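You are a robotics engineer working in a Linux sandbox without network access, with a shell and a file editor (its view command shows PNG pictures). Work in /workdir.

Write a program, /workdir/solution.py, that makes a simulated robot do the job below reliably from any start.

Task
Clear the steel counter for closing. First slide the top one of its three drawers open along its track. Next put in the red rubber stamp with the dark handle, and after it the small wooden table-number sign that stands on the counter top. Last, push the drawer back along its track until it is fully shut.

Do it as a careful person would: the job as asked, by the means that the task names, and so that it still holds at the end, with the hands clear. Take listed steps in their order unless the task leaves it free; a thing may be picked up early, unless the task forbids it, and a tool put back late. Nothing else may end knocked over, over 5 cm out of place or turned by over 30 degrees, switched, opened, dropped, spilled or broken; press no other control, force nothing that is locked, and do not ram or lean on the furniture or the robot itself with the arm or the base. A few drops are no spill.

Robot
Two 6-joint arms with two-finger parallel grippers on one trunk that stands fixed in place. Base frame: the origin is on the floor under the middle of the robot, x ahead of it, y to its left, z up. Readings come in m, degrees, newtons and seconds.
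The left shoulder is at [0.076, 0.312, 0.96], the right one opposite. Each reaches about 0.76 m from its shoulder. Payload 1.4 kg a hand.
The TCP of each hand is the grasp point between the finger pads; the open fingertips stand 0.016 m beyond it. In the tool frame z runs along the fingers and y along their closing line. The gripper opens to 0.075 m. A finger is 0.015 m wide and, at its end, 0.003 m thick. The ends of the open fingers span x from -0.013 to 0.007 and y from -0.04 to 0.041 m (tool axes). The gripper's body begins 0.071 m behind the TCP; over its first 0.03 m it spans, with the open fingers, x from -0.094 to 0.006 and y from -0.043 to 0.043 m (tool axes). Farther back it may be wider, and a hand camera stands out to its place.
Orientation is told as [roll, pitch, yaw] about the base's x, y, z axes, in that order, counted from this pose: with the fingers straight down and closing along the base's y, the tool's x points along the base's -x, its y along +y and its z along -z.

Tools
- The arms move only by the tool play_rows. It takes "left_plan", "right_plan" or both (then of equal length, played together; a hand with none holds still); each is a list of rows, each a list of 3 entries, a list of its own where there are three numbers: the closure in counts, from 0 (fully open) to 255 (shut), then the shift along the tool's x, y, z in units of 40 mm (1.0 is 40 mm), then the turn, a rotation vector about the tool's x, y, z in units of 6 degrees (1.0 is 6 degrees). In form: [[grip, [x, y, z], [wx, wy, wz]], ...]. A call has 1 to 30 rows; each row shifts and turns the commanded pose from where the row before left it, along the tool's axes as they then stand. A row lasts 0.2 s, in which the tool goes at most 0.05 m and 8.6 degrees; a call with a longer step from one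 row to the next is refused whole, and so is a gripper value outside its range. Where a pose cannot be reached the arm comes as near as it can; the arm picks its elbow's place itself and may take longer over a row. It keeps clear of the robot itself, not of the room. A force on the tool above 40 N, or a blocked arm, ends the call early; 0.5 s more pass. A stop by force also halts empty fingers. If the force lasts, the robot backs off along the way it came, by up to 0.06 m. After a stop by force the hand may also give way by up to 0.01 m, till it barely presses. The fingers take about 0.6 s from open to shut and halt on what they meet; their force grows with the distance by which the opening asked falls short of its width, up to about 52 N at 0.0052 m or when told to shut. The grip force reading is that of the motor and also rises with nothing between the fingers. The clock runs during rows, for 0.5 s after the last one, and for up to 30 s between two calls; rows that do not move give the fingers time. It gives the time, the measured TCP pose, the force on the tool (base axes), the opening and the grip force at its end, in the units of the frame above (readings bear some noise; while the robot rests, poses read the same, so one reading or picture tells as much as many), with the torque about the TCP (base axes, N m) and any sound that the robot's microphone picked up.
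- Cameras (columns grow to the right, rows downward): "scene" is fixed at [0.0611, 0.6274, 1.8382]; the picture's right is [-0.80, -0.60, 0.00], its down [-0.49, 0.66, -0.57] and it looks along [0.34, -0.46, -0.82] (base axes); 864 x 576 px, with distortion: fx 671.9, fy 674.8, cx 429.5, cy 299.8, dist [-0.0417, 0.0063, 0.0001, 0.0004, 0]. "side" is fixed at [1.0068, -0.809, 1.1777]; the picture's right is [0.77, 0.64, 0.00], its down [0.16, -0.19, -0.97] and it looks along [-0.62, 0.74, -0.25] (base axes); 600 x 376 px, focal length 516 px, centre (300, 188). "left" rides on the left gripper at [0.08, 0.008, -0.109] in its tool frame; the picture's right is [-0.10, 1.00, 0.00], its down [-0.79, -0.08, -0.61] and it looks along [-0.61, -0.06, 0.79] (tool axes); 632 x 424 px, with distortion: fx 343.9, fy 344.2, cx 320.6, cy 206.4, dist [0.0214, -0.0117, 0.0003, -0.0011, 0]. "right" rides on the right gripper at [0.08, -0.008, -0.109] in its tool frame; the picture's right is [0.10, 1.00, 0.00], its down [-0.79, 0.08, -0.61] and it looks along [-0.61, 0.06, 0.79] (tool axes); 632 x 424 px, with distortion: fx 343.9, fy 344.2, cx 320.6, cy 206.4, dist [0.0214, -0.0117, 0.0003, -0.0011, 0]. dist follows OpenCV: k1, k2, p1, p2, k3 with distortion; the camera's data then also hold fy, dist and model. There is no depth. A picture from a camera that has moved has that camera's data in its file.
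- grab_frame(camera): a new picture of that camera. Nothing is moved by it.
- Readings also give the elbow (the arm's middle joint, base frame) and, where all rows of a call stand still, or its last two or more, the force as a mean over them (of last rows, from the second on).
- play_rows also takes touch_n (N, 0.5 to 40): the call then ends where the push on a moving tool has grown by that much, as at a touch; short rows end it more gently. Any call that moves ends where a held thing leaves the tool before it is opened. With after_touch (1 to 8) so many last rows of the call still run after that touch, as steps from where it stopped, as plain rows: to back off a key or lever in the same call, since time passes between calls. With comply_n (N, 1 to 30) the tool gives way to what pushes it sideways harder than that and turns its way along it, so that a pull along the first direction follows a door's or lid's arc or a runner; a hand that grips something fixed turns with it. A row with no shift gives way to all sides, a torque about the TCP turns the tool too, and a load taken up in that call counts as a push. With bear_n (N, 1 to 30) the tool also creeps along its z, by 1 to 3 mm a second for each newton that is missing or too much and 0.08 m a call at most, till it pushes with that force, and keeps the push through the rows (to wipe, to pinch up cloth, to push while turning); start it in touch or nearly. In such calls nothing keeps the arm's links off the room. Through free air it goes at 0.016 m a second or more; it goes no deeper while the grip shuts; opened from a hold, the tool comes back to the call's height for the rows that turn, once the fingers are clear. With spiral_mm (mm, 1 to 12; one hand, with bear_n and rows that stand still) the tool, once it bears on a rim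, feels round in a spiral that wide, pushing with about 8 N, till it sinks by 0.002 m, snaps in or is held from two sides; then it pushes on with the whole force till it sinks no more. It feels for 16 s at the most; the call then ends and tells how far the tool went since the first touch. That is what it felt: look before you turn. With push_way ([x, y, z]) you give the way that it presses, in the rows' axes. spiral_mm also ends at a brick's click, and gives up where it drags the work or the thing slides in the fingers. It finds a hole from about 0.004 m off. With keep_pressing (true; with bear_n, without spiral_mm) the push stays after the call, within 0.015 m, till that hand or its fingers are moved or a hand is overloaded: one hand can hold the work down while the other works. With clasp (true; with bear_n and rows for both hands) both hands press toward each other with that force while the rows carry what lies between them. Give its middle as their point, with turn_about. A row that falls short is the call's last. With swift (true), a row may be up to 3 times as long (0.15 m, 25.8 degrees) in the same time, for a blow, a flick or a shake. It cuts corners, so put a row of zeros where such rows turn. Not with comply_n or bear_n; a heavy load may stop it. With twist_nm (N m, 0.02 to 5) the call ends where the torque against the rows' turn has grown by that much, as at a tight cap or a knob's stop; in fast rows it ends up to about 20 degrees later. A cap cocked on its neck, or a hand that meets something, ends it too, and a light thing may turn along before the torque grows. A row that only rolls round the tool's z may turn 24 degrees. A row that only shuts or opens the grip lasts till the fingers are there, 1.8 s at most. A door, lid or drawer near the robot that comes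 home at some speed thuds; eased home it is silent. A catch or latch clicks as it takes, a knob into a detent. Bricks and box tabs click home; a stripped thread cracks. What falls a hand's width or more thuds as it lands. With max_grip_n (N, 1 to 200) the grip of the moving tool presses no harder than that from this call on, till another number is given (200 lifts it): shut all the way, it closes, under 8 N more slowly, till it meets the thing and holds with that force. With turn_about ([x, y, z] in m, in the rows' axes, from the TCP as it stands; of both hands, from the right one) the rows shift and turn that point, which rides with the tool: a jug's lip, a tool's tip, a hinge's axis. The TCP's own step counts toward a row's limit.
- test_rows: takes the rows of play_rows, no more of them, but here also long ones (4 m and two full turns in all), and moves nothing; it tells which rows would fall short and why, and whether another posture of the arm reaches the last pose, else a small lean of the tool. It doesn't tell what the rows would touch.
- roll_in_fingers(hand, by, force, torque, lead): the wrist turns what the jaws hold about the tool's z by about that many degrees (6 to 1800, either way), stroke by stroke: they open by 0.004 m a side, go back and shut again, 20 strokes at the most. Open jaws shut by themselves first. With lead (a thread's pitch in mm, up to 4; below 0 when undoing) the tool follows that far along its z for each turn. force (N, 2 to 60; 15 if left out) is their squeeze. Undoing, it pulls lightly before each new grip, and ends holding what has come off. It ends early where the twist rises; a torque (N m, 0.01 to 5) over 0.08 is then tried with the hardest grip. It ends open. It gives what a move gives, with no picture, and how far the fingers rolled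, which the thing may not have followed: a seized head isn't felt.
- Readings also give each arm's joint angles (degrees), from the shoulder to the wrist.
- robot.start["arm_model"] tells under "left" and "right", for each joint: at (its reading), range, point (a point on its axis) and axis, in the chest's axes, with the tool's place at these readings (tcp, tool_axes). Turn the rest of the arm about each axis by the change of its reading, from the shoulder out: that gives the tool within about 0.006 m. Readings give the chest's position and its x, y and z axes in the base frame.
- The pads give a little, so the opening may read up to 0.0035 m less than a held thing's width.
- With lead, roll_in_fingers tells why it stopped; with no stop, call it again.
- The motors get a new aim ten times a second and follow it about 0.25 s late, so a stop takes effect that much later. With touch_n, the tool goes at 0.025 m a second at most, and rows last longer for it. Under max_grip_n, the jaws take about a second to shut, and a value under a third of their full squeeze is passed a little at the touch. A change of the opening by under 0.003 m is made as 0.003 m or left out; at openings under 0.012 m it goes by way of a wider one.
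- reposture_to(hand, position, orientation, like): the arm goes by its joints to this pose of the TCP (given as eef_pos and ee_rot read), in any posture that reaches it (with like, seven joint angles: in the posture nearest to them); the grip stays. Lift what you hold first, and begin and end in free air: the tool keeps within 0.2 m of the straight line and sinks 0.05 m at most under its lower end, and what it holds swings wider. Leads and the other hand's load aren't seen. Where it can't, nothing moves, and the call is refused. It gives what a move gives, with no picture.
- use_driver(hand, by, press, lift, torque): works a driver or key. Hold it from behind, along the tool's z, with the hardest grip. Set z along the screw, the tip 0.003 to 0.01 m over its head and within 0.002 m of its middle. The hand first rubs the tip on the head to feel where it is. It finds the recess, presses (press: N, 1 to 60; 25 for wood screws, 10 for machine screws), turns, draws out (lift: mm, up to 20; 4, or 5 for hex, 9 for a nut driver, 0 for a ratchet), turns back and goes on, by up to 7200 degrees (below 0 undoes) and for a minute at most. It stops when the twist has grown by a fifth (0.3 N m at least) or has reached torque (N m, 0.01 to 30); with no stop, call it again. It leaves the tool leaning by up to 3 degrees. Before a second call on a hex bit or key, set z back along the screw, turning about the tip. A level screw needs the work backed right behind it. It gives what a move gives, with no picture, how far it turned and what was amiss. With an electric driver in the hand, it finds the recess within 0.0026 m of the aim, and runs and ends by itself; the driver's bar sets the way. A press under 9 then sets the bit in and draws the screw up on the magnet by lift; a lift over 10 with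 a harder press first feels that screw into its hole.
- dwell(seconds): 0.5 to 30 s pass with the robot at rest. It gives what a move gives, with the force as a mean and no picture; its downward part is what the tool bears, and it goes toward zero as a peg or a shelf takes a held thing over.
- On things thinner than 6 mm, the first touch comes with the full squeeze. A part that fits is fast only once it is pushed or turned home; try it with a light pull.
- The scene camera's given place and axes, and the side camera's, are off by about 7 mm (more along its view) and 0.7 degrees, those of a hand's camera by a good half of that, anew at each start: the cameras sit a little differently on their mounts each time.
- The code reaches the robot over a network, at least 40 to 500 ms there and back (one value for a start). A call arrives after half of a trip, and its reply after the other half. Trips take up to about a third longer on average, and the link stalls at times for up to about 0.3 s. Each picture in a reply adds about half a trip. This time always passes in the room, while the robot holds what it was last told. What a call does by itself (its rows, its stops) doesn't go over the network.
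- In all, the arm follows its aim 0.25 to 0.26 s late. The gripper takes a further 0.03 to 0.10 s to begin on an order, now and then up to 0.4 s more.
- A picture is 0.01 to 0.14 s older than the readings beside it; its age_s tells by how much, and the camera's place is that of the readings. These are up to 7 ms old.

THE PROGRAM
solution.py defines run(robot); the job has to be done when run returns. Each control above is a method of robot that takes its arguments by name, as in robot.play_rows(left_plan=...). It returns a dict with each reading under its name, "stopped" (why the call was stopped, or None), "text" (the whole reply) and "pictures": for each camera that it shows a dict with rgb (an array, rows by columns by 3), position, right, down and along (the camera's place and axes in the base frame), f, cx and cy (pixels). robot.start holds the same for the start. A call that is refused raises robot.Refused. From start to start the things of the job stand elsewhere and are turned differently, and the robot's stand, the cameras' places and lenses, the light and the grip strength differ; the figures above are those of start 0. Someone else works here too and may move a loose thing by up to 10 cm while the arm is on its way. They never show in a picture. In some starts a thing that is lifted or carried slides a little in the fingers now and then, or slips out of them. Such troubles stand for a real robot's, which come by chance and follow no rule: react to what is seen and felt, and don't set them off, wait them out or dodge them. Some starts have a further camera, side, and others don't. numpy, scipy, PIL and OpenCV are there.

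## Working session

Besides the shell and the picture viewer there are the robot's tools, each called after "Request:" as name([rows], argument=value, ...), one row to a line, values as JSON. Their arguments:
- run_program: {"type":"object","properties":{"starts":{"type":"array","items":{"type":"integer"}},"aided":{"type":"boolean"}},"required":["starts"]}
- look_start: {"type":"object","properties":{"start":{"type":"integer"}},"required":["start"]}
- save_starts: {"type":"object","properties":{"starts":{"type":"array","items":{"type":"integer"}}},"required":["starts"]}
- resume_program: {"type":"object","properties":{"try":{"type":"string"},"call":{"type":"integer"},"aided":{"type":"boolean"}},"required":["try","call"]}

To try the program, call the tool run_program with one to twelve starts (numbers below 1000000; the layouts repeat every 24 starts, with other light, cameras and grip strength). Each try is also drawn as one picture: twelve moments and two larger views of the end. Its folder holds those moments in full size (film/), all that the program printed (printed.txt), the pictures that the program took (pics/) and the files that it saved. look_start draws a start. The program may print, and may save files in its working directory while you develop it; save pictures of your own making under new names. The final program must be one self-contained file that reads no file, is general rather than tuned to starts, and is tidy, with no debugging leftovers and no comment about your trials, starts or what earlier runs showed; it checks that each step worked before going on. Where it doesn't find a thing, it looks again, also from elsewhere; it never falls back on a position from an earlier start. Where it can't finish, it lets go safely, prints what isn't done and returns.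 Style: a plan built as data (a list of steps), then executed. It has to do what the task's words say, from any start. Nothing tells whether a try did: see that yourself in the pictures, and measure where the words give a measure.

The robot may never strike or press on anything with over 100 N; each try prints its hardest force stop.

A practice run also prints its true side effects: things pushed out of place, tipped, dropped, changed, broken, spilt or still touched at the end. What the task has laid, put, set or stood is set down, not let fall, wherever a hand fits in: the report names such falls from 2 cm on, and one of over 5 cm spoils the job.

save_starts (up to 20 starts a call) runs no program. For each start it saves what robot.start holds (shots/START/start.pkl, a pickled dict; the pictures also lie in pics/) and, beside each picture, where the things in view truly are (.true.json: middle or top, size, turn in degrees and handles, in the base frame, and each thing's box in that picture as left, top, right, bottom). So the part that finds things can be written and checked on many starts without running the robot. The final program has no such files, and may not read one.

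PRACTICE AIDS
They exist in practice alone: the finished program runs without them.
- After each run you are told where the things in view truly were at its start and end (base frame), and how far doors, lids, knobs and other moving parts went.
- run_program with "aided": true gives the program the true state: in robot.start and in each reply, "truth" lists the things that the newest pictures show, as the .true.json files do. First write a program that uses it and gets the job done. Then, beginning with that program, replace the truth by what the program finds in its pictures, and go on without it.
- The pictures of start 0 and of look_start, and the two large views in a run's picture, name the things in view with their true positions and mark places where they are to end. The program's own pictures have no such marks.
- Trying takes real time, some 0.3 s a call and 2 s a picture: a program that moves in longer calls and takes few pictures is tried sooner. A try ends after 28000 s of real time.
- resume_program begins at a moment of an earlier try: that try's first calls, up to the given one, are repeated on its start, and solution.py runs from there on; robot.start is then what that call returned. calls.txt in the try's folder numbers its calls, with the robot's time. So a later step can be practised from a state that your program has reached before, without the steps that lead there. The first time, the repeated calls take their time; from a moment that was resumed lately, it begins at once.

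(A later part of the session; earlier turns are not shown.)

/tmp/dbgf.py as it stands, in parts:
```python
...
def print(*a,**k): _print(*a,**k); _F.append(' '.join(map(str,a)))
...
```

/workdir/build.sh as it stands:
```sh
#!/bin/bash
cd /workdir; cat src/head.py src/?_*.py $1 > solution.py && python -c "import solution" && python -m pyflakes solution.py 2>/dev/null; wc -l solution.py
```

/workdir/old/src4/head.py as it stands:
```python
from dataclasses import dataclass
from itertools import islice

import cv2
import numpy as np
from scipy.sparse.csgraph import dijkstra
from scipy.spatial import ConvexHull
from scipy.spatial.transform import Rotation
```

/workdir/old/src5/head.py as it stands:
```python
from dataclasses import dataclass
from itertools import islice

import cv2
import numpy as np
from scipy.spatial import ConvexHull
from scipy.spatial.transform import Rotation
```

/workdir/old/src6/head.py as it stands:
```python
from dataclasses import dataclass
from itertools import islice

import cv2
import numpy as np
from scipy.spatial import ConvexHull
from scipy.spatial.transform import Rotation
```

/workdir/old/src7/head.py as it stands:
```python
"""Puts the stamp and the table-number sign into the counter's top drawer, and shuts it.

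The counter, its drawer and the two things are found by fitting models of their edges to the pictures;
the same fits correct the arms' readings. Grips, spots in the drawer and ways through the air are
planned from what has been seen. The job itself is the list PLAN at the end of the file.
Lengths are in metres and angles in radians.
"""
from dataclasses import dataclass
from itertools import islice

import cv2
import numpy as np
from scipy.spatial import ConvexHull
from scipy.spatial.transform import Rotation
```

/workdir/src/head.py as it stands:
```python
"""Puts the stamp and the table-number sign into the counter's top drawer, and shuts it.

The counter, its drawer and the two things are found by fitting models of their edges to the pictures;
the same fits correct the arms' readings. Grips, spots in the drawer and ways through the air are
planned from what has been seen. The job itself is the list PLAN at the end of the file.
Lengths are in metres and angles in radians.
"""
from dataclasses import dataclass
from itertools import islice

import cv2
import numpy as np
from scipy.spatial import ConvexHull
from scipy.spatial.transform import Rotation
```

Request:
run_program(starts=[2401,2403,2405,2407,2409,2411,2413,2415,2417,2419,2421,2423])

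```text
start 2401: the program ran to its end; ended at 410 s after 170 calls; force stops 0; side effects: none; picture: runs/021_start2401/film.png
truly, at the start (base frame, m): top counter drawer middle [0.551, 0.343, 0.744], slid to 0.0 (shut 0.0, open 0.46); paid stamp middle [0.455, 0.244, 0.916], turned -100.0 degrees; table number middle [0.555, 0.216, 0.921], turned 160.0 degrees; dish cloth middle [0.422, 0.697, 0.897], its own corners [[0.524, 0.687, 0.891], [0.406, 0.666, 0.881], [0.311, 0.737, 0.881], [0.523, 0.757, 0.881]], 34% lying open; dish cloth middle [0.6, 0.611, 0.898], its own corners [[0.645, 0.714, 0.881], [0.601, 0.642, 0.881], [0.609, 0.571, 0.881], [0.69, 0.599, 0.881]], 27% lying open
truly, at the end (base frame, m): top counter drawer middle [0.551, 0.343, 0.744], slid to 0.0 (shut 0.0, open 0.46); paid stamp middle [0.601, 0.43, 0.749], turned -104.0 degrees; table number middle [0.436, 0.414, 0.754], turned 170.0 degrees; dish cloth middle [0.422, 0.697, 0.897], its own corners [[0.524, 0.687, 0.891], [0.406, 0.666, 0.881], [0.311, 0.737, 0.881], [0.523, 0.757, 0.881]], 34% lying open
truly, parts that move: top counter drawer slides from 0 (shut) to 460 (open) mm: 0 at the start, 0 to 399.4 on the way, 0 at the end; middle counter drawer slides from 0 (shut) to 460 (open) mm: 0 at the start, 0 to 0 on the way, 0 at the end; calculator clear key slides from 0 (shut) to 2 (open) mm: -0 at the start, -0 to -0 on the way, -0 at the end; calculator one key slides from 0 (shut) to 2 (open) mm: -0 at the start, -0 to -0 on the way, -0 at the end; calculator zero key slides from 0 (shut) to 2 (open) mm: -0 at the start, -0 to -0 on the way, -0 at the end; left takeaway cupboard door turns from 0 (shut) to 100 (open) degrees: 0 at the start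, 0 to 0 on the way, 0 at the end; calculator four key slides from 0 (shut) to 2 (open) mm: -0 at the start, -0 to -0 on the way, -0 at the end; calculator two key slides from 0 (shut) to 2 (open) mm: -0 at the start, -0 to -0 on the way, -0 at the end
put the stamp into the drawer: the stamp has moved
put the sign into the drawer: the sign has slid in the fingers
The stamp and the sign are in the top drawer, and it is shut.

start 2403: the program ran to its end; ended at 299 s after 130 calls; force stops 0; side effects: none; picture: runs/021_start2403/film.png
truly, at the start (base frame, m): top counter drawer middle [0.551, 0.343, 0.744], slid to 0.0 (shut 0.0, open 0.46); paid stamp middle [0.539, 0.281, 0.916], turned 153.0 degrees; table number middle [0.43, 0.236, 0.921], turned 154.0 degrees; dish cloth middle [0.422, 0.697, 0.897], its own corners [[0.524, 0.687, 0.891], [0.406, 0.666, 0.881], [0.311, 0.737, 0.881], [0.523, 0.757, 0.881]], 34% lying open; dish cloth middle [0.6, 0.611, 0.898], its own corners [[0.645, 0.714, 0.881], [0.601, 0.642, 0.881], [0.609, 0.571, 0.881], [0.69, 0.599, 0.881]], 27% lying open
truly, at the end (base frame, m): top counter drawer middle [0.551, 0.343, 0.744], slid to 0.0 (shut 0.0, open 0.46); paid stamp middle [0.61, 0.432, 0.749], turned 110.0 degrees; table number middle [0.444, 0.418, 0.754], turned 172.0 degrees; dish cloth middle [0.422, 0.697, 0.897], its own corners [[0.524, 0.687, 0.891], [0.406, 0.666, 0.881], [0.311, 0.737, 0.881], [0.523, 0.757, 0.881]], 34% lying open
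truly, parts that move: top counter drawer slides from 0 (shut) to 460 (open) mm: 0 at the start, 0 to 398 on the way, 0 at the end; middle counter drawer slides from 0 (shut) to 460 (open) mm: 0 at the start, 0 to 0 on the way, 0 at the end; calculator zero key slides from 0 (shut) to 2 (open) mm: -0 at the start, -0 to -0 on the way, -0 at the end; calculator divide key slides from 0 (shut) to 2 (open) mm: -0 at the start, -0 to -0 on the way, -0 at the end; calculator three key slides from 0 (shut) to 2 (open) mm: -0 at the start, -0 to -0 on the way, -0 at the end; calculator equals key slides from 0 (shut) to 2 (open) mm: -0 at the start, -0 to -0 on the way, -0 at the end; calculator six key slides from 0 (shut) to 2 (open) mm: -0 at the start, -0 to -0 on the way, -0 at the end; calculator plus key slides from 0 (shut) to 2 (open) mm: -0 at the start, -0 to -0 on the way, -0 at the end
The stamp and the sign are in the top drawer, and it is shut.

start 2405: the program ran to its end; ended at 280 s after 122 calls; force stops 0; side effects: none; picture: runs/021_start2405/film.png
truly, at the start (base frame, m): top counter drawer middle [0.601, 0.393, 0.744], slid to 0.0 (shut 0.0, open 0.46); paid stamp middle [0.557, 0.276, 0.916], turned 178.0 degrees; table number middle [0.452, 0.351, 0.921], turned 94.0 degrees; dish cloth middle [0.472, 0.747, 0.897], its own corners [[0.574, 0.737, 0.891], [0.456, 0.716, 0.881], [0.361, 0.787, 0.881], [0.573, 0.807, 0.881]], 34% lying open; dish cloth middle [0.65, 0.661, 0.898], its own corners [[0.695, 0.764, 0.881], [0.651, 0.692, 0.881], [0.659, 0.621, 0.881], [0.74, 0.649, 0.881]], 27% lying open
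truly, at the end (base frame, m): top counter drawer middle [0.601, 0.393, 0.744], slid to -0.0 (shut 0.0, open 0.46); paid stamp middle [0.646, 0.475, 0.749], turned 161.0 degrees; table number middle [0.48, 0.462, 0.754], turned 81.0 degrees; dish cloth middle [0.472, 0.747, 0.897], its own corners [[0.574, 0.737, 0.891], [0.456, 0.716, 0.881], [0.361, 0.787, 0.881], [0.573, 0.807, 0.881]], 34% lying open
truly, parts that move: top counter drawer slides from 0 (shut) to 460 (open) mm: 0 at the start, 0 to 402.3 on the way, -0 at the end; middle counter drawer slides from 0 (shut) to 460 (open) mm: 0 at the start, 0 to 0 on the way, 0 at the end; calculator zero key slides from 0 (shut) to 2 (open) mm: -0 at the start, -0 to -0 on the way, -0 at the end; calculator two key slides from 0 (shut) to 2 (open) mm: -0 at the start, -0 to -0 on the way, -0 at the end; calculator four key slides from 0 (shut) to 2 (open) mm: -0 at the start, -0 to -0 on the way, -0 at the end; calculator divide key slides from 0 (shut) to 2 (open) mm: -0 at the start, -0 to -0 on the way, -0 at the end; calculator five key slides from 0 (shut) to 2 (open) mm: -0 at the start, -0 to -0 on the way, -0 at the end; calculator three key slides from 0 (shut) to 2 (open) mm: -0 at the start, -0 to -0 on the way, -0 at the end
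The stamp and the sign are in the top drawer, and it is shut.

start 2407: the program ran to its end; ended at 296 s after 129 calls; force stops 0; side effects: none; picture: runs/021_start2407/film.png
truly, at the start (base frame, m): top counter drawer middle [0.601, 0.393, 0.744], slid to 0.0 (shut 0.0, open 0.46); paid stamp middle [0.486, 0.19, 0.916], turned 73.0 degrees; table number middle [0.482, 0.295, 0.921], turned -70.0 degrees; dish cloth middle [0.472, 0.747, 0.897], its own corners [[0.574, 0.737, 0.891], [0.456, 0.716, 0.881], [0.361, 0.787, 0.881], [0.573, 0.807, 0.881]], 34% lying open; dish cloth middle [0.65, 0.661, 0.898], its own corners [[0.695, 0.764, 0.881], [0.651, 0.692, 0.881], [0.659, 0.621, 0.881], [0.74, 0.649, 0.881]], 27% lying open
truly, at the end (base frame, m): top counter drawer middle [0.601, 0.393, 0.744], slid to 0.0 (shut 0.0, open 0.46); paid stamp middle [0.567, 0.348, 0.749], turned -13.0 degrees; table number middle [0.487, 0.442, 0.754], turned -89.0 degrees; dish cloth middle [0.472, 0.747, 0.897], its own corners [[0.574, 0.737, 0.891], [0.456, 0.716, 0.881], [0.361, 0.787, 0.881], [0.573, 0.807, 0.881]], 34% lying open
truly, parts that move: top counter drawer slides from 0 (shut) to 460 (open) mm: 0 at the start, 0 to 399.5 on the way, 0 at the end; middle counter drawer slides from 0 (shut) to 460 (open) mm: 0 at the start, 0 to 0 on the way, 0 at the end
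The stamp and the sign are in the top drawer, and it is shut.

start 2409: the program ran to its end; ended at 267 s after 124 calls; force stops 0; side effects: none; picture: runs/021_start2409/film.png
truly, at the start (base frame, m): top counter drawer middle [0.551, 0.343, 0.744], slid to 0.0 (shut 0.0, open 0.46); paid stamp middle [0.493, 0.16, 0.916], turned 125.0 degrees; table number middle [0.405, 0.138, 0.921], turned -140.0 degrees; dish cloth middle [0.422, 0.697, 0.897], its own corners [[0.524, 0.687, 0.891], [0.406, 0.666, 0.881], [0.311, 0.737, 0.881], [0.523, 0.757, 0.881]], 34% lying open; dish cloth middle [0.6, 0.611, 0.898], its own corners [[0.645, 0.714, 0.881], [0.601, 0.642, 0.881], [0.609, 0.571, 0.881], [0.69, 0.599, 0.881]], 27% lying open; middle counter drawer middle [0.551, 0.337, 0.544], slid to 0.0 (shut 0.0, open 0.46)
truly, at the end (base frame, m): top counter drawer middle [0.551, 0.343, 0.744], slid to 0.0 (shut 0.0, open 0.46); paid stamp middle [0.421, 0.423, 0.749], turned 143.0 degrees; table number middle [0.499, 0.398, 0.754], turned -116.0 degrees; dish cloth middle [0.422, 0.697, 0.897], its own corners [[0.524, 0.687, 0.891], [0.406, 0.666, 0.881], [0.311, 0.737, 0.881], [0.523, 0.757, 0.881]], 34% lying open
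truly, parts that move: top counter drawer slides from 0 (shut) to 460 (open) mm: 0 at the start, 0 to 395.6 on the way, 0 at the end; middle counter drawer slides from 0 (shut) to 460 (open) mm: 0 at the start, 0 to 0 on the way, 0 at the end; calculator clear key slides from 0 (shut) to 2 (open) mm: -0 at the start, -0 to -0 on the way, -0 at the end
The stamp and the sign are in the top drawer, and it is shut.

start 2411: the program ran to its end; ended at 337 s after 127 calls; force stops 1, the hardest at 40 N; side effects: none; picture: runs/021_start2411/film.png
truly, at the start (base frame, m): top counter drawer middle [0.601, 0.493, 0.744], slid to 0.0 (shut 0.0, open 0.46); paid stamp middle [0.599, 0.323, 0.916], turned -29.0 degrees; table number middle [0.4, 0.405, 0.921], turned 140.0 degrees; dish cloth middle [0.472, 0.847, 0.897], its own corners [[0.574, 0.837, 0.891], [0.456, 0.816, 0.881], [0.361, 0.887, 0.881], [0.573, 0.907, 0.881]], 34% lying open
truly, at the end (base frame, m): top counter drawer middle [0.601, 0.493, 0.744], slid to 0.0 (shut 0.0, open 0.46); paid stamp middle [0.615, 0.572, 0.749], turned -74.0 degrees; table number middle [0.485, 0.53, 0.754], turned 164.0 degrees
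truly, parts that move: top counter drawer slides from 0 (shut) to 460 (open) mm: 0 at the start, 0 to 394.3 on the way, 0 at the end; middle counter drawer slides from 0 (shut) to 460 (open) mm: 0 at the start, 0 to 0 on the way, 0 at the end; calculator clear key slides from 0 (shut) to 2 (open) mm: -0 at the start, -0 to -0 on the way, -0 at the end; calculator zero key slides from 0 (shut) to 2 (open) mm: -0 at the start, -0 to -0 on the way, -0 at the end; calculator one key slides from 0 (shut) to 2 (open) mm: -0 at the start, -0 to -0 on the way, -0 at the end; calculator divide key slides from 0 (shut) to 2 (open) mm: -0 at the start, -0 to -0 on the way, -0 at the end; calculator two key slides from 0 (shut) to 2 (open) mm: -0 at the start, -0 to -0 on the way, -0 at the end
The stamp and the sign are in the top drawer, and it is shut.

start 2413: the program ran to its end; ended at 302 s after 138 calls; force stops 0; side effects: none; picture: runs/021_start2413/film.png
truly, at the start (base frame, m): top counter drawer middle [0.551, 0.343, 0.744], slid to 0.0 (shut 0.0, open 0.46); paid stamp middle [0.545, 0.265, 0.916], turned 94.0 degrees; table number middle [0.452, 0.212, 0.921], turned -140.0 degrees; dish cloth middle [0.422, 0.697, 0.897], its own corners [[0.524, 0.687, 0.891], [0.406, 0.666, 0.881], [0.311, 0.737, 0.881], [0.523, 0.757, 0.881]], 34% lying open; dish cloth middle [0.6, 0.611, 0.898], its own corners [[0.645, 0.714, 0.881], [0.601, 0.642, 0.881], [0.609, 0.571, 0.881], [0.69, 0.599, 0.881]], 27% lying open
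truly, at the end (base frame, m): top counter drawer middle [0.551, 0.343, 0.744], slid to -0.0 (shut 0.0, open 0.46); paid stamp middle [0.439, 0.309, 0.749], turned 84.0 degrees; table number middle [0.439, 0.405, 0.754], turned -174.0 degrees; dish cloth middle [0.422, 0.697, 0.897], its own corners [[0.524, 0.687, 0.891], [0.406, 0.666, 0.881], [0.311, 0.737, 0.881], [0.523, 0.757, 0.881]], 34% lying open
truly, parts that move: top counter drawer slides from 0 (shut) to 460 (open) mm: 0 at the start, 0 to 396.5 on the way, -0 at the end; middle counter drawer slides from 0 (shut) to 460 (open) mm: 0 at the start, 0 to 0 on the way, 0 at the end; calculator one key slides from 0 (shut) to 2 (open) mm: -0 at the start, -0 to -0 on the way, -0 at the end; calculator zero key slides from 0 (shut) to 2 (open) mm: -0 at the start, -0 to -0 on the way, -0 at the end; calculator four key slides from 0 (shut) to 2 (open) mm: -0 at the start, -0 to -0 on the way, -0 at the end; calculator two key slides from 0 (shut) to 2 (open) mm: -0 at the start, -0 to -0 on the way, -0 at the end; calculator divide key slides from 0 (shut) to 2 (open) mm: -0 at the start, -0 to -0 on the way, -0 at the end; calculator seven key slides from 0 (shut) to 2 (open) mm: -0 at the start, -0 to -0 on the way, -0 at the end
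The stamp and the sign are in the top drawer, and it is shut.

start 2415: the program ran to its end; ended at 303 s after 127 calls; force stops 0; side effects: none; picture: runs/021_start2415/film.png
truly, at the start (base frame, m): top counter drawer middle [0.551, 0.343, 0.744], slid to 0.0 (shut 0.0, open 0.46); paid stamp middle [0.523, 0.334, 0.916], turned -58.0 degrees; table number middle [0.35, 0.301, 0.921], turned 104.0 degrees; dish cloth middle [0.422, 0.697, 0.897], its own corners [[0.524, 0.687, 0.891], [0.406, 0.666, 0.881], [0.311, 0.737, 0.881], [0.523, 0.757, 0.881]], 34% lying open; dish cloth middle [0.6, 0.611, 0.898], its own corners [[0.645, 0.714, 0.881], [0.601, 0.642, 0.881], [0.609, 0.571, 0.881], [0.69, 0.599, 0.881]], 27% lying open
truly, at the end (base frame, m): top counter drawer middle [0.551, 0.343, 0.744], slid to 0.0 (shut 0.0, open 0.46); paid stamp middle [0.444, 0.303, 0.749], turned -114.0 degrees; table number middle [0.435, 0.403, 0.754], turned 90.0 degrees; dish cloth middle [0.422, 0.697, 0.897], its own corners [[0.524, 0.687, 0.891], [0.406, 0.666, 0.881], [0.311, 0.737, 0.881], [0.523, 0.757, 0.881]], 34% lying open
truly, parts that move: top counter drawer slides from 0 (shut) to 460 (open) mm: 0 at the start, 0 to 396.6 on the way, 0 at the end; middle counter drawer slides from 0 (shut) to 460 (open) mm: 0 at the start, 0 to 0 on the way, 0 at the end; calculator zero key slides from 0 (shut) to 2 (open) mm: -0 at the start, -0 to -0 on the way, -0 at the end; calculator two key slides from 0 (shut) to 2 (open) mm: -0 at the start, -0 to -0 on the way, -0 at the end; calculator divide key slides from 0 (shut) to 2 (open) mm: -0 at the start, -0 to -0 on the way, -0 at the end; calculator five key slides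 from 0 (shut) to 2 (open) mm: -0 at the start, -0 to -0 on the way, -0 at the end; calculator three key slides from 0 (shut) to 2 (open) mm: -0 at the start, -0 to -0 on the way, -0 at the end; calculator eight key slides from 0 (shut) to 2 (open) mm: -0 at the start, -0 to -0 on the way, -0 at the end
The stamp and the sign are in the top drawer, and it is shut.

start 2417: the program ran to its end; ended at 333 s after 142 calls; force stops 0; side effects: none; picture: runs/021_start2417/film.png
truly, at the start (base frame, m): top counter drawer middle [0.551, 0.343, 0.744], slid to 0.0 (shut 0.0, open 0.46); paid stamp middle [0.451, 0.141, 0.916], turned -161.0 degrees; table number middle [0.463, 0.236, 0.921], turned 101.0 degrees; dish cloth middle [0.422, 0.697, 0.897], its own corners [[0.524, 0.687, 0.891], [0.406, 0.666, 0.881], [0.311, 0.737, 0.881], [0.523, 0.757, 0.881]], 34% lying open; dish cloth middle [0.6, 0.611, 0.898], its own corners [[0.645, 0.714, 0.881], [0.601, 0.642, 0.881], [0.609, 0.571, 0.881], [0.69, 0.599, 0.881]], 27% lying open; middle counter drawer middle [0.551, 0.337, 0.544], slid to 0.0 (shut 0.0, open 0.46)
truly, at the end (base frame, m): top counter drawer middle [0.551, 0.343, 0.744], slid to 0.0 (shut 0.0, open 0.46); paid stamp middle [0.557, 0.425, 0.749], turned 173.0 degrees; table number middle [0.428, 0.397, 0.754], turned 85.0 degrees; dish cloth middle [0.422, 0.697, 0.897], its own corners [[0.524, 0.687, 0.891], [0.406, 0.666, 0.881], [0.311, 0.737, 0.881], [0.523, 0.757, 0.881]], 34% lying open
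truly, parts that move: top counter drawer slides from 0 (shut) to 460 (open) mm: 0 at the start, 0 to 398.2 on the way, 0 at the end; middle counter drawer slides from 0 (shut) to 460 (open) mm: 0 at the start, 0 to 0 on the way, 0 at the end; calculator clear key slides from 0 (shut) to 2 (open) mm: -0 at the start, -0 to -0 on the way, -0 at the end; calculator zero key slides from 0 (shut) to 2 (open) mm: -0 at the start, -0 to -0 on the way, -0 at the end; calculator two key slides from 0 (shut) to 2 (open) mm: -0 at the start, -0 to -0 on the way, -0 at the end; calculator seven key slides from 0 (shut) to 2 (open) mm: -0 at the start, -0 to -0 on the way, -0 at the end; calculator divide key slides from 0 (shut) to 2 (open) mm: -0 at the start, -0 to -0 on the way, -0 at the end; calculator five key slides from 0 (shut) to 2 (open) mm: -0 at the start, -0 to -0 on the way, -0 at the end
put the sign into the drawer: the sign has moved
The stamp and the sign are in the top drawer, and it is shut.

start 2419: the program ran to its end; ended at 292 s after 131 calls; force stops 0; side effects: none; picture: runs/021_start2419/film.png
truly, at the start (base frame, m): top counter drawer middle [0.601, 0.393, 0.744], slid to 0.0 (shut 0.0, open 0.46); paid stamp middle [0.518, 0.205, 0.916], turned -51.0 degrees; table number middle [0.55, 0.363, 0.921], turned -35.0 degrees; dish cloth middle [0.472, 0.747, 0.897], its own corners [[0.574, 0.737, 0.891], [0.456, 0.716, 0.881], [0.361, 0.787, 0.881], [0.573, 0.807, 0.881]], 34% lying open; dish cloth middle [0.65, 0.661, 0.898], its own corners [[0.695, 0.764, 0.881], [0.651, 0.692, 0.881], [0.659, 0.621, 0.881], [0.74, 0.649, 0.881]], 27% lying open
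truly, at the end (base frame, m): top counter drawer middle [0.601, 0.393, 0.744], slid to 0.0 (shut 0.0, open 0.46); paid stamp middle [0.492, 0.343, 0.749], turned -4.0 degrees; table number middle [0.481, 0.433, 0.754], turned 0.0 degrees; dish cloth middle [0.472, 0.747, 0.897], its own corners [[0.574, 0.737, 0.891], [0.456, 0.716, 0.881], [0.361, 0.787, 0.881], [0.573, 0.807, 0.881]], 34% lying open
truly, parts that move: top counter drawer slides from 0 (shut) to 460 (open) mm: 0 at the start, 0 to 399.8 on the way, 0 at the end; middle counter drawer slides from 0 (shut) to 460 (open) mm: 0 at the start, 0 to 0 on the way, 0 at the end; calculator clear key slides from 0 (shut) to 2 (open) mm: -0 at the start, -0 to -0 on the way, -0 at the end; calculator one key slides from 0 (shut) to 2 (open) mm: -0 at the start, -0 to -0 on the way, -0 at the end; calculator zero key slides from 0 (shut) to 2 (open) mm: -0 at the start, -0 to -0 on the way, -0 at the end; calculator four key slides from 0 (shut) to 2 (open) mm: -0 at the start, -0 to -0 on the way, -0 at the end; calculator two key slides from 0 (shut) to 2 (open) mm: -0 at the start, -0 to -0 on the way, -0 at the end; calculator seven key slides from 0 (shut) to 2 (open) mm: -0 at the start, -0 to -0 on the way, -0 at the end
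The stamp and the sign are in the top drawer, and it is shut.

start 2421: the program ran to its end; ended at 323 s after 134 calls; force stops 0; side effects: none; picture: runs/021_start2421/film.png
truly, at the start (base frame, m): top counter drawer middle [0.601, 0.393, 0.744], slid to 0.0 (shut 0.0, open 0.46); paid stamp middle [0.584, 0.286, 0.916], turned 133.0 degrees; table number middle [0.426, 0.348, 0.921], turned -150.0 degrees; dish cloth middle [0.472, 0.747, 0.897], its own corners [[0.574, 0.737, 0.891], [0.456, 0.716, 0.881], [0.361, 0.787, 0.881], [0.573, 0.807, 0.881]], 34% lying open; dish cloth middle [0.65, 0.661, 0.898], its own corners [[0.695, 0.764, 0.881], [0.651, 0.692, 0.881], [0.659, 0.621, 0.881], [0.74, 0.649, 0.881]], 27% lying open
truly, at the end (base frame, m): top counter drawer middle [0.601, 0.393, 0.744], slid to 0.0 (shut 0.0, open 0.46); paid stamp middle [0.487, 0.356, 0.749], turned 98.0 degrees; table number middle [0.492, 0.46, 0.754], turned 173.0 degrees; dish cloth middle [0.472, 0.747, 0.897], its own corners [[0.574, 0.737, 0.891], [0.456, 0.716, 0.881], [0.361, 0.787, 0.881], [0.573, 0.807, 0.881]], 34% lying open
truly, parts that move: top counter drawer slides from 0 (shut) to 460 (open) mm: 0 at the start, 0 to 399 on the way, 0 at the end; middle counter drawer slides from 0 (shut) to 460 (open) mm: 0 at the start, 0 to 0 on the way, 0 at the end; calculator zero key slides from 0 (shut) to 2 (open) mm: -0 at the start, -0 to -0 on the way, -0 at the end; calculator two key slides from 0 (shut) to 2 (open) mm: -0 at the start, -0 to -0 on the way, -0 at the end; calculator four key slides from 0 (shut) to 2 (open) mm: -0 at the start, -0 to -0 on the way, -0 at the end; calculator divide key slides from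 0 (shut) to 2 (open) mm: -0 at the start, -0 to -0 on the way, -0 at the end; calculator five key slides from 0 (shut) to 2 (open) mm: -0 at the start, -0 to -0 on the way, -0 at the end; calculator three key slides from 0 (shut) to 2 (open) mm: -0 at the start, -0 to -0 on the way, -0 at the end
The stamp and the sign are in the top drawer, and it is shut.

start 2423: the program ran to its end; ended at 291 s after 114 calls; force stops 0; side effects: none; picture: runs/021_start2423/film.png
truly, at the start (base frame, m): top counter drawer middle [0.551, 0.343, 0.744], slid to 0.0 (shut 0.0, open 0.46); paid stamp middle [0.47, 0.307, 0.916], turned -166.0 degrees; table number middle [0.399, 0.19, 0.921], turned 77.0 degrees; dish cloth middle [0.422, 0.697, 0.897], its own corners [[0.524, 0.687, 0.891], [0.406, 0.666, 0.881], [0.311, 0.737, 0.881], [0.523, 0.757, 0.881]], 34% lying open; dish cloth middle [0.6, 0.611, 0.898], its own corners [[0.645, 0.714, 0.881], [0.601, 0.642, 0.881], [0.609, 0.571, 0.881], [0.69, 0.599, 0.881]], 27% lying open; middle counter drawer middle [0.551, 0.337, 0.544], slid to 0.0 (shut 0.0, open 0.46)
truly, at the end (base frame, m): top counter drawer middle [0.551, 0.343, 0.744], slid to 0.0 (shut 0.0, open 0.46); paid stamp middle [0.435, 0.342, 0.749], turned -154.0 degrees; table number middle [0.483, 0.434, 0.754], turned 86.0 degrees; dish cloth middle [0.422, 0.697, 0.897], its own corners [[0.524, 0.687, 0.891], [0.406, 0.666, 0.881], [0.311, 0.737, 0.881], [0.523, 0.757, 0.881]], 34% lying open
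truly, parts that move: top counter drawer slides from 0 (shut) to 460 (open) mm: 0 at the start, 0 to 399 on the way, 0 at the end; middle counter drawer slides from 0 (shut) to 460 (open) mm: 0 at the start, 0 to 0 on the way, 0 at the end; calculator clear key slides from 0 (shut) to 2 (open) mm: -0 at the start, -0 to -0 on the way, -0 at the end; calculator one key slides from 0 (shut) to 2 (open) mm: -0 at the start, -0 to -0 on the way, -0 at the end; calculator zero key slides from 0 (shut) to 2 (open) mm: -0 at the start, -0 to -0 on the way, -0 at the end; calculator four key slides from 0 (shut) to 2 (open) mm: -0 at the start, -0 to -0 on the way, -0 at the end; calculator two key slides from 0 (shut) to 2 (open) mm: -0 at the start, -0 to -0 on the way, -0 at the end; calculator seven key slides from 0 (shut) to 2 (open) mm: -0 at the start, -0 to -0 on the way, -0 at the end
The stamp and the sign are in the top drawer, and it is shut.
```

```bash
cd /workdir; cat runs/021_start2411/printed.txt; grep -v "play_rows$\|grab_frame$" runs/021_start2411/calls.txt; sed -n '8,34p;105,127p' runs/021_start2411/calls.txt | tr '\n' ';'; echo; ls runs/021_start2411/film; for r in $(ls -d runs/01[1-6]_start{11,35,59,107,131} 2>/dev/null); do echo $r; grep "slide to\|!!" $r/dbg.txt | cut -c1-150; done
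```

```text
The stamp and the sign are in the top drawer, and it is shut.
8 15.9 s grab_frame;9 19.7 s play_rows;10 20.1 s grab_frame;11 25.1 s play_rows;12 26.4 s play_rows;13 32.6 s play_rows;14 33.0 s grab_frame;15 35.6 s play_rows;16 38.0 s play_rows;17 39.3 s play_rows;18 40.7 s play_rows;19 47.3 s play_rows;20 49.9 s play_rows;21 51.5 s play_rows;22 52.8 s play_rows;23 55.2 s play_rows;24 56.6 s play_rows;25 57.0 s grab_frame;26 61.8 s play_rows;27 63.2 s play_rows;28 63.7 s grab_frame;29 68.3 s play_rows;30 68.8 s grab_frame;31 76.8 s play_rows;32 78.5 s play_rows;33 78.9 s grab_frame;34 87.7 s play_rows;105 281.4 s play_rows;106 287.6 s play_rows;107 288.1 s grab_frame;108 290.3 s play_rows;109 291.7 s play_rows;110 294.1 s play_rows;111 295.4 s play_rows;112 297.3 s play_rows;113 304.3 s play_rows;114 305.7 s play_rows;115 308.8 s play_rows;116 310.6 s play_rows;117 312.2 s play_rows;118 313.5 s play_rows;119 314.9 s play_rows;120 317.3 s play_rows;121 318.8 s play_rows;122 319.3 s grab_frame;123 324.3 s play_rows;124 325.7 s play_rows;125 326.1 s grab_frame;126 334.6 s play_rows;127 336.8 s play_rows;
00_0s.png
01_15s.png
02_38s.png
03_62s.png
04_88s.png
05_113s.png
06_150s.png
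07_179s.png
08_206s.png
09_246s.png
10_294s.png
11_337s.png
runs/011_start59
[22 48s] slide to 0.3900: slid 0.3785 lag [  8.2 -13.8   8.9] force [0.1 4.8 0.1] 0.3674
[23 51s] slide to 0.4000: slid 0.4007 lag [  0.4 -13.1   0.6] force [ 8.1  5.3 -0.3] 0.389
[117 284s] slide to 0.0300: slid 0.0369 lag [-4.7  7.3 -7.7] force [-7.7 -9.9  4.4] 0.0438
[118 287s] slide to 0.0000: slid 0.0000 lag [-5.7  3.8 -5.1] force [-2.2 -4.2  0.7] 0.0055
[119 289s]   !! None | click | []
[119 289s] slide to -0.0050: slid 0.0000 lag [-2.8  2.7 -1.5] force [-8.4 -8.4  2.6] 0.0
[120 290s] slide to -0.0050: slid 0.0000 lag [-3.8  5.1 -0.6] force [ 0.7 -3.4 -2.4] -0.0
runs/013_start35
[21 45s] slide to 0.3900: slid 0.3709 lag [  9.2 -14.5   8.6] force [4.7 5.1 0.3] 0.3642
[22 48s] slide to 0.4000: slid 0.4008 lag [  0.8 -13.2   1.3] force [4.4 5.  0.3] 0.3937
[109 273s] slide to 0.0300: slid 0.0428 lag [-6.4  9.7 -7.8] force [ -7.2 -10.    4.4] 0.0427
[110 276s]   !! None | click | []
[110 276s] slide to 0.0000: slid 0.0000 lag [-9.   5.6 -6.4] force [-5.  -6.4  3.5] -0.0
[111 278s] slide to -0.0050: slid 0.0000 lag [-5.4  3.6  6.9] force [ 0.   1.1 -1.1] 0.0002
runs/013_start59
[22 47s] slide to 0.3900: slid 0.3713 lag [  8.5 -14.7   9.3] force [ 0.5  5.6 -0.2] 0.3653
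[23 50s] slide to 0.4000: slid 0.4009 lag [  0.6 -13.4   0.8] force [ 5.5  4.5 -0.3] 0.395
[147 366s] slide to 0.0300: slid 0.0425 lag [-6.7  7.4 -7. ] force [-8.6 -9.4  4.5] 0.0444
[148 369s] slide to 0.0000: slid 0.0000 lag [-7.9  4.6 -6.3] force [-6.1 -5.4  2.2] 0.002
[149 371s]   !! None | click | []
[149 371s] slide to -0.0050: slid 0.0000 lag [-6.4  3.9 -0.7] force [ 0.7 -0.3  0.7] 0.0009
[150 373s] slide to -0.0050: slid 0.0001 lag [-5.5  3.9  1.2] force [ 0.1 -2.2 -0.9] 0.0007
runs/014_start107
[20 49s] slide to 0.3900: slid 0.3722 lag [  8.6 -13.3   8.5] force [0.2 4.8 0. ] 0.3653
[21 51s] slide to 0.4000: slid 0.3992 lag [  0.7 -13.7   1. ] force [ 3.8  5.6 -0.6] 0.3921
[113 305s] slide to 0.0300: slid 0.0437 lag [-7.   8.8 -7. ] force [ -8.7 -10.2   5.3] 0.0426
[114 309s]   !! None | click | []
[114 309s] slide to 0.0000: slid 0.0000 lag [-10.3   5.   -6.6] force [-1.  -1.7  3.1] 0.0002
[115 310s] slide to -0.0050: slid 0.0001 lag [-7.5  4.3  1. ] force [ 3.8  2.8 -1. ] 0.0003
[116 312s] slide to -0.0049: slid 0.0002 lag [-6.7  3.7  1.8] force [ 2.2  3.1 -1. ] 0.0003
[117 314s] slide to -0.0048: slid 0.0011 lag [-6.7  4.1  1. ] force [ 5.6  5.2 -3.7] 0.0003
[118 316s] slide to -0.0039: slid 0.0009 lag [-5.7  3.6  2.2] force [ 3.8  2.4 -1.1] 0.0003
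[119 318s] slide to -0.0041: slid 0.0009 lag [-6.   3.5  2.3] force [-1.7  0.1  0.2] 0.0003
[120 319s] slide to -0.0041: slid 0.0009 lag [-6.   3.3  1.7] force [-1.1 -0.5  0.2] 0.0003
[121 321s] slide to -0.0041: slid 0.0009 lag [-5.9  3.2  1.6] force [-0.3  0.1 -0.2] 0.0003
[122 323s] slide to -0.0041: slid 0.0009 lag [-5.9  3.1  1.6] force [-1.3 -0.4 -0.2] 0.0003
[123 325s] slide to -0.0041: slid 0.0009 lag [-5.8  3.1  1.6] force [-0.4 -0.9 -0.2] 0.0003
[124 326s] slide to -0.0041: slid 0.0009 lag [-5.9  3.1  1.6] force [-0.9 -0.9 -0.8] 0.0003
[125 328s] slide to -0.0041: slid 0.0009 lag [-5.9  3.   1.6] force [-0.7 -0.4  1.1] 0.0003
[126 330s] slide to -0.0041: slid 0.0009 lag [-5.8  3.   1.6] force [-0.5  0.  -0.9] 0.0003
[127 332s] slide to -0.0041: slid 0.0009 lag [-5.8  3.   1.6] force [-0.4 -0.1 -0.2] 0.0004
[128 333s] slide to -0.0041: slid 0.0008 lag [-5.8  2.9  1.6] force [-1.1 -0.8  0.8] 0.0004
[129 335s] slide to -0.0042: slid 0.0008 lag [-5.8  2.9  1.6] force [ 0.2 -0.  -0.6] 0.0004
runs/015_start131
[19 39s] slide to 0.3900: slid 0.3727 lag [  4.4 -12.4   7.8] force [ 5.6  4.1 -1.8] 0.3671
[20 41s] slide to 0.4000: slid 0.4000 lag [  0.4 -12.    0.9] force [ 3.3  5.5 -0.1] 0.3943
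[126 294s] slide to 0.0300: slid 0.0440 lag [-5.7 10.9 -5. ] force [ -8.7 -12.1   4.5] 0.043
[127 297s]   !! None | click | []
[127 297s] slide to 0.0000: slid 0.0000 lag [-7.2  9.5 -4. ] force [-17.6 -19.8   8.6] -0.0
[128 299s] slide to -0.0050: slid 0.0000 lag [-3.7 13.  -2. ] force [-13.6 -21.    7.1] -0.0
[129 300s] slide to -0.0050: slid 0.0000 lag [-3.8 15.8 -1. ] force [ -8.7 -17.    5.2] -0.0
```

View /workdir/runs/021_start2411/film.png

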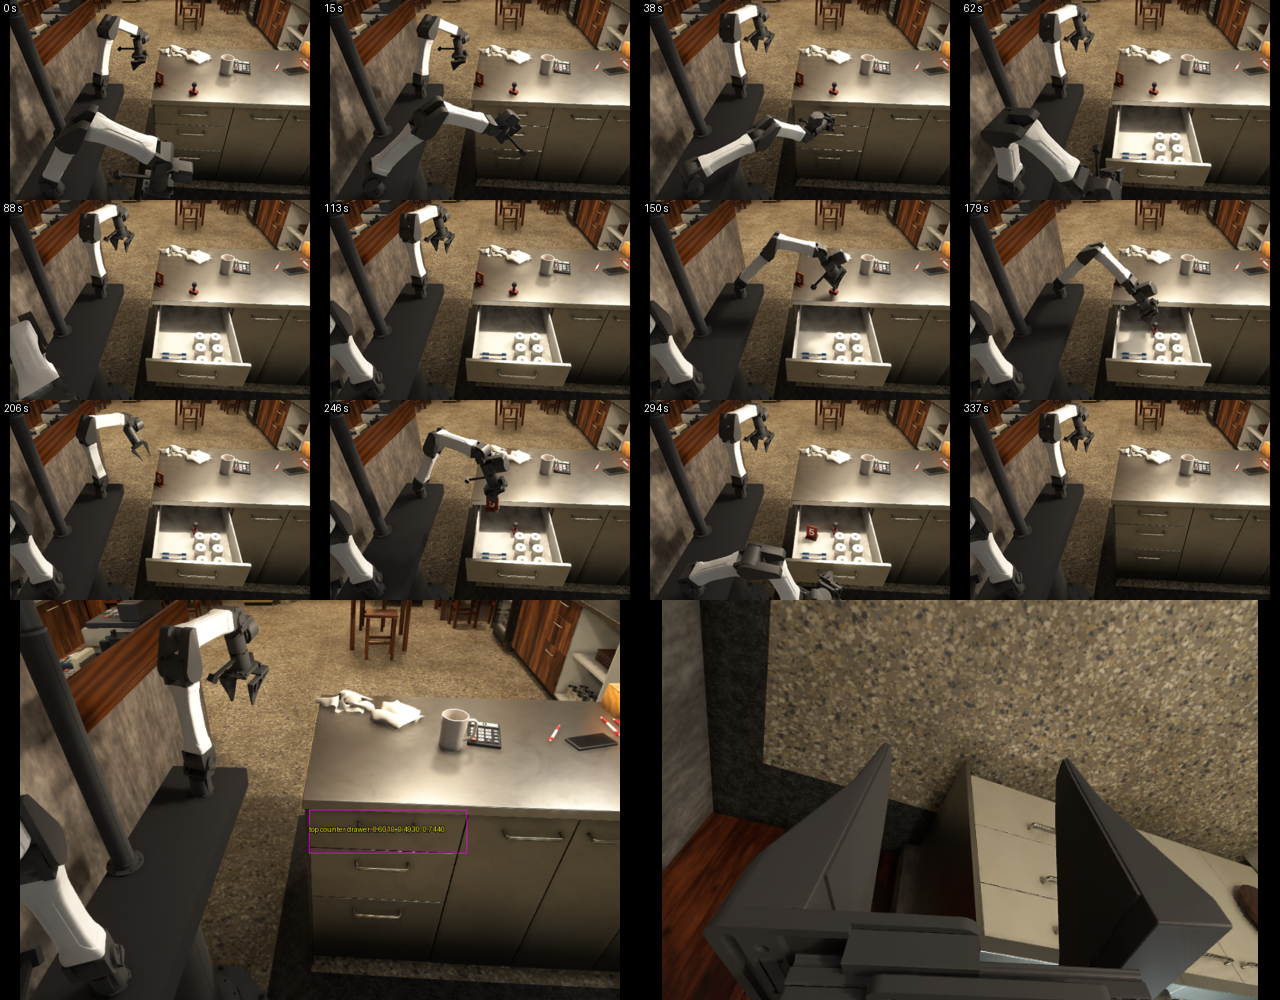

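View /workdir/runs/021_start2401/film.png

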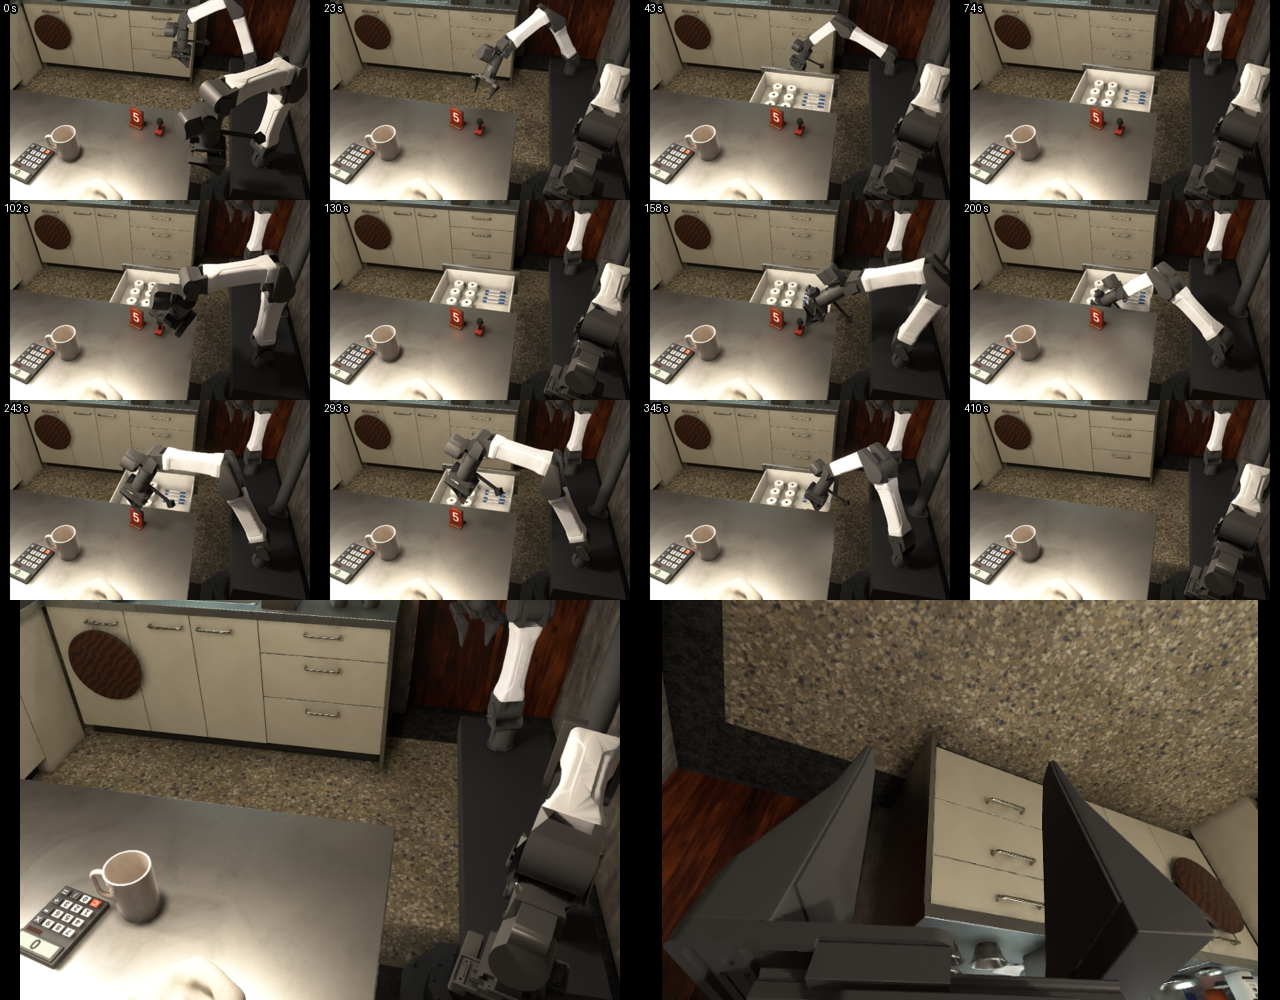

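```bash
cd /workdir; cp solution.py old/solution_021.py; md5sum solution.py; cat > solution.py <<'E'
def run(robot):
    s = robot.start
    print(s.get("stopped"), "|", s.get("heard"), "|", s.get("right_ft_force"), s.get("right_eef_pos"), s.get("right_joint angles"))
E
```

```text
b7b838c8b629cccee9919c6cf2108ed9  solution.py
```

Request:
resume_program(try="021_start2411", call=117)

```text
start 2411: the program ran to its end; ended at 312 s after 0 calls; force stops 1, the hardest at 40 N; side effects: counter counter3 is still touched; picture: runs/022_start2411/film.png
truly, at the start (base frame, m): top counter drawer middle [0.601, 0.493, 0.744], slid to 0.0 (shut 0.0, open 0.46); paid stamp middle [0.599, 0.323, 0.916], turned -29.0 degrees; table number middle [0.4, 0.405, 0.921], turned 140.0 degrees; dish cloth middle [0.472, 0.847, 0.897], its own corners [[0.574, 0.837, 0.891], [0.456, 0.816, 0.881], [0.361, 0.887, 0.881], [0.573, 0.907, 0.881]], 34% lying open
truly, at the end (base frame, m): top counter drawer middle [0.601, 0.493, 0.744], slid to 0.0 (shut 0.0, open 0.46); paid stamp middle [0.615, 0.572, 0.749], turned -74.0 degrees; table number middle [0.485, 0.53, 0.754], turned 164.0 degrees; middle counter drawer middle [0.601, 0.487, 0.544], slid to 0.0 (shut 0.0, open 0.46); mug middle [0.834, 0.567, 0.936], turned 5.0 degrees
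truly, parts that move: top counter drawer slides from 0 (shut) to 460 (open) mm: 0 at the start, 0 to 394.3 on the way, 0 at the end; middle counter drawer slides from 0 (shut) to 460 (open) mm: 0 at the start, 0 to 0 on the way, 0 at the end; calculator clear key slides from 0 (shut) to 2 (open) mm: -0 at the start, -0 to -0 on the way, -0 at the end; calculator zero key slides from 0 (shut) to 2 (open) mm: -0 at the start, -0 to -0 on the way, -0 at the end; calculator one key slides from 0 (shut) to 2 (open) mm: -0 at the start, -0 to -0 on the way, -0 at the end; calculator divide key slides from 0 (shut) to 2 (open) mm: -0 at the start, -0 to -0 on the way, -0 at the end; calculator two key slides from 0 (shut) to 2 (open) mm: -0 at the start, -0 to -0 on the way, -0 at the end; calculator four key slides from 0 (shut) to 2 (open) mm: -0 at the start, -0 to -0 on the way, -0 at the end
stopped in row 3 (right hand): the force on the tool passed its limit at 40 N (the readings are from after the stop); the commanded pose is now the measured one | None | [7.3, 5.9, -3.7] [0.5542, 0.2581, 0.8356] [42.3, 89.5, 0.0, 36.5, -30.7, 76.5, 77.6]
```

```bash
cd /workdir; ./build.sh; md5sum solution.py old/solution_021.py
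```

```text
1928 solution.py
b7b838c8b629cccee9919c6cf2108ed9  solution.py
b7b838c8b629cccee9919c6cf2108ed9  old/solution_021.py
```

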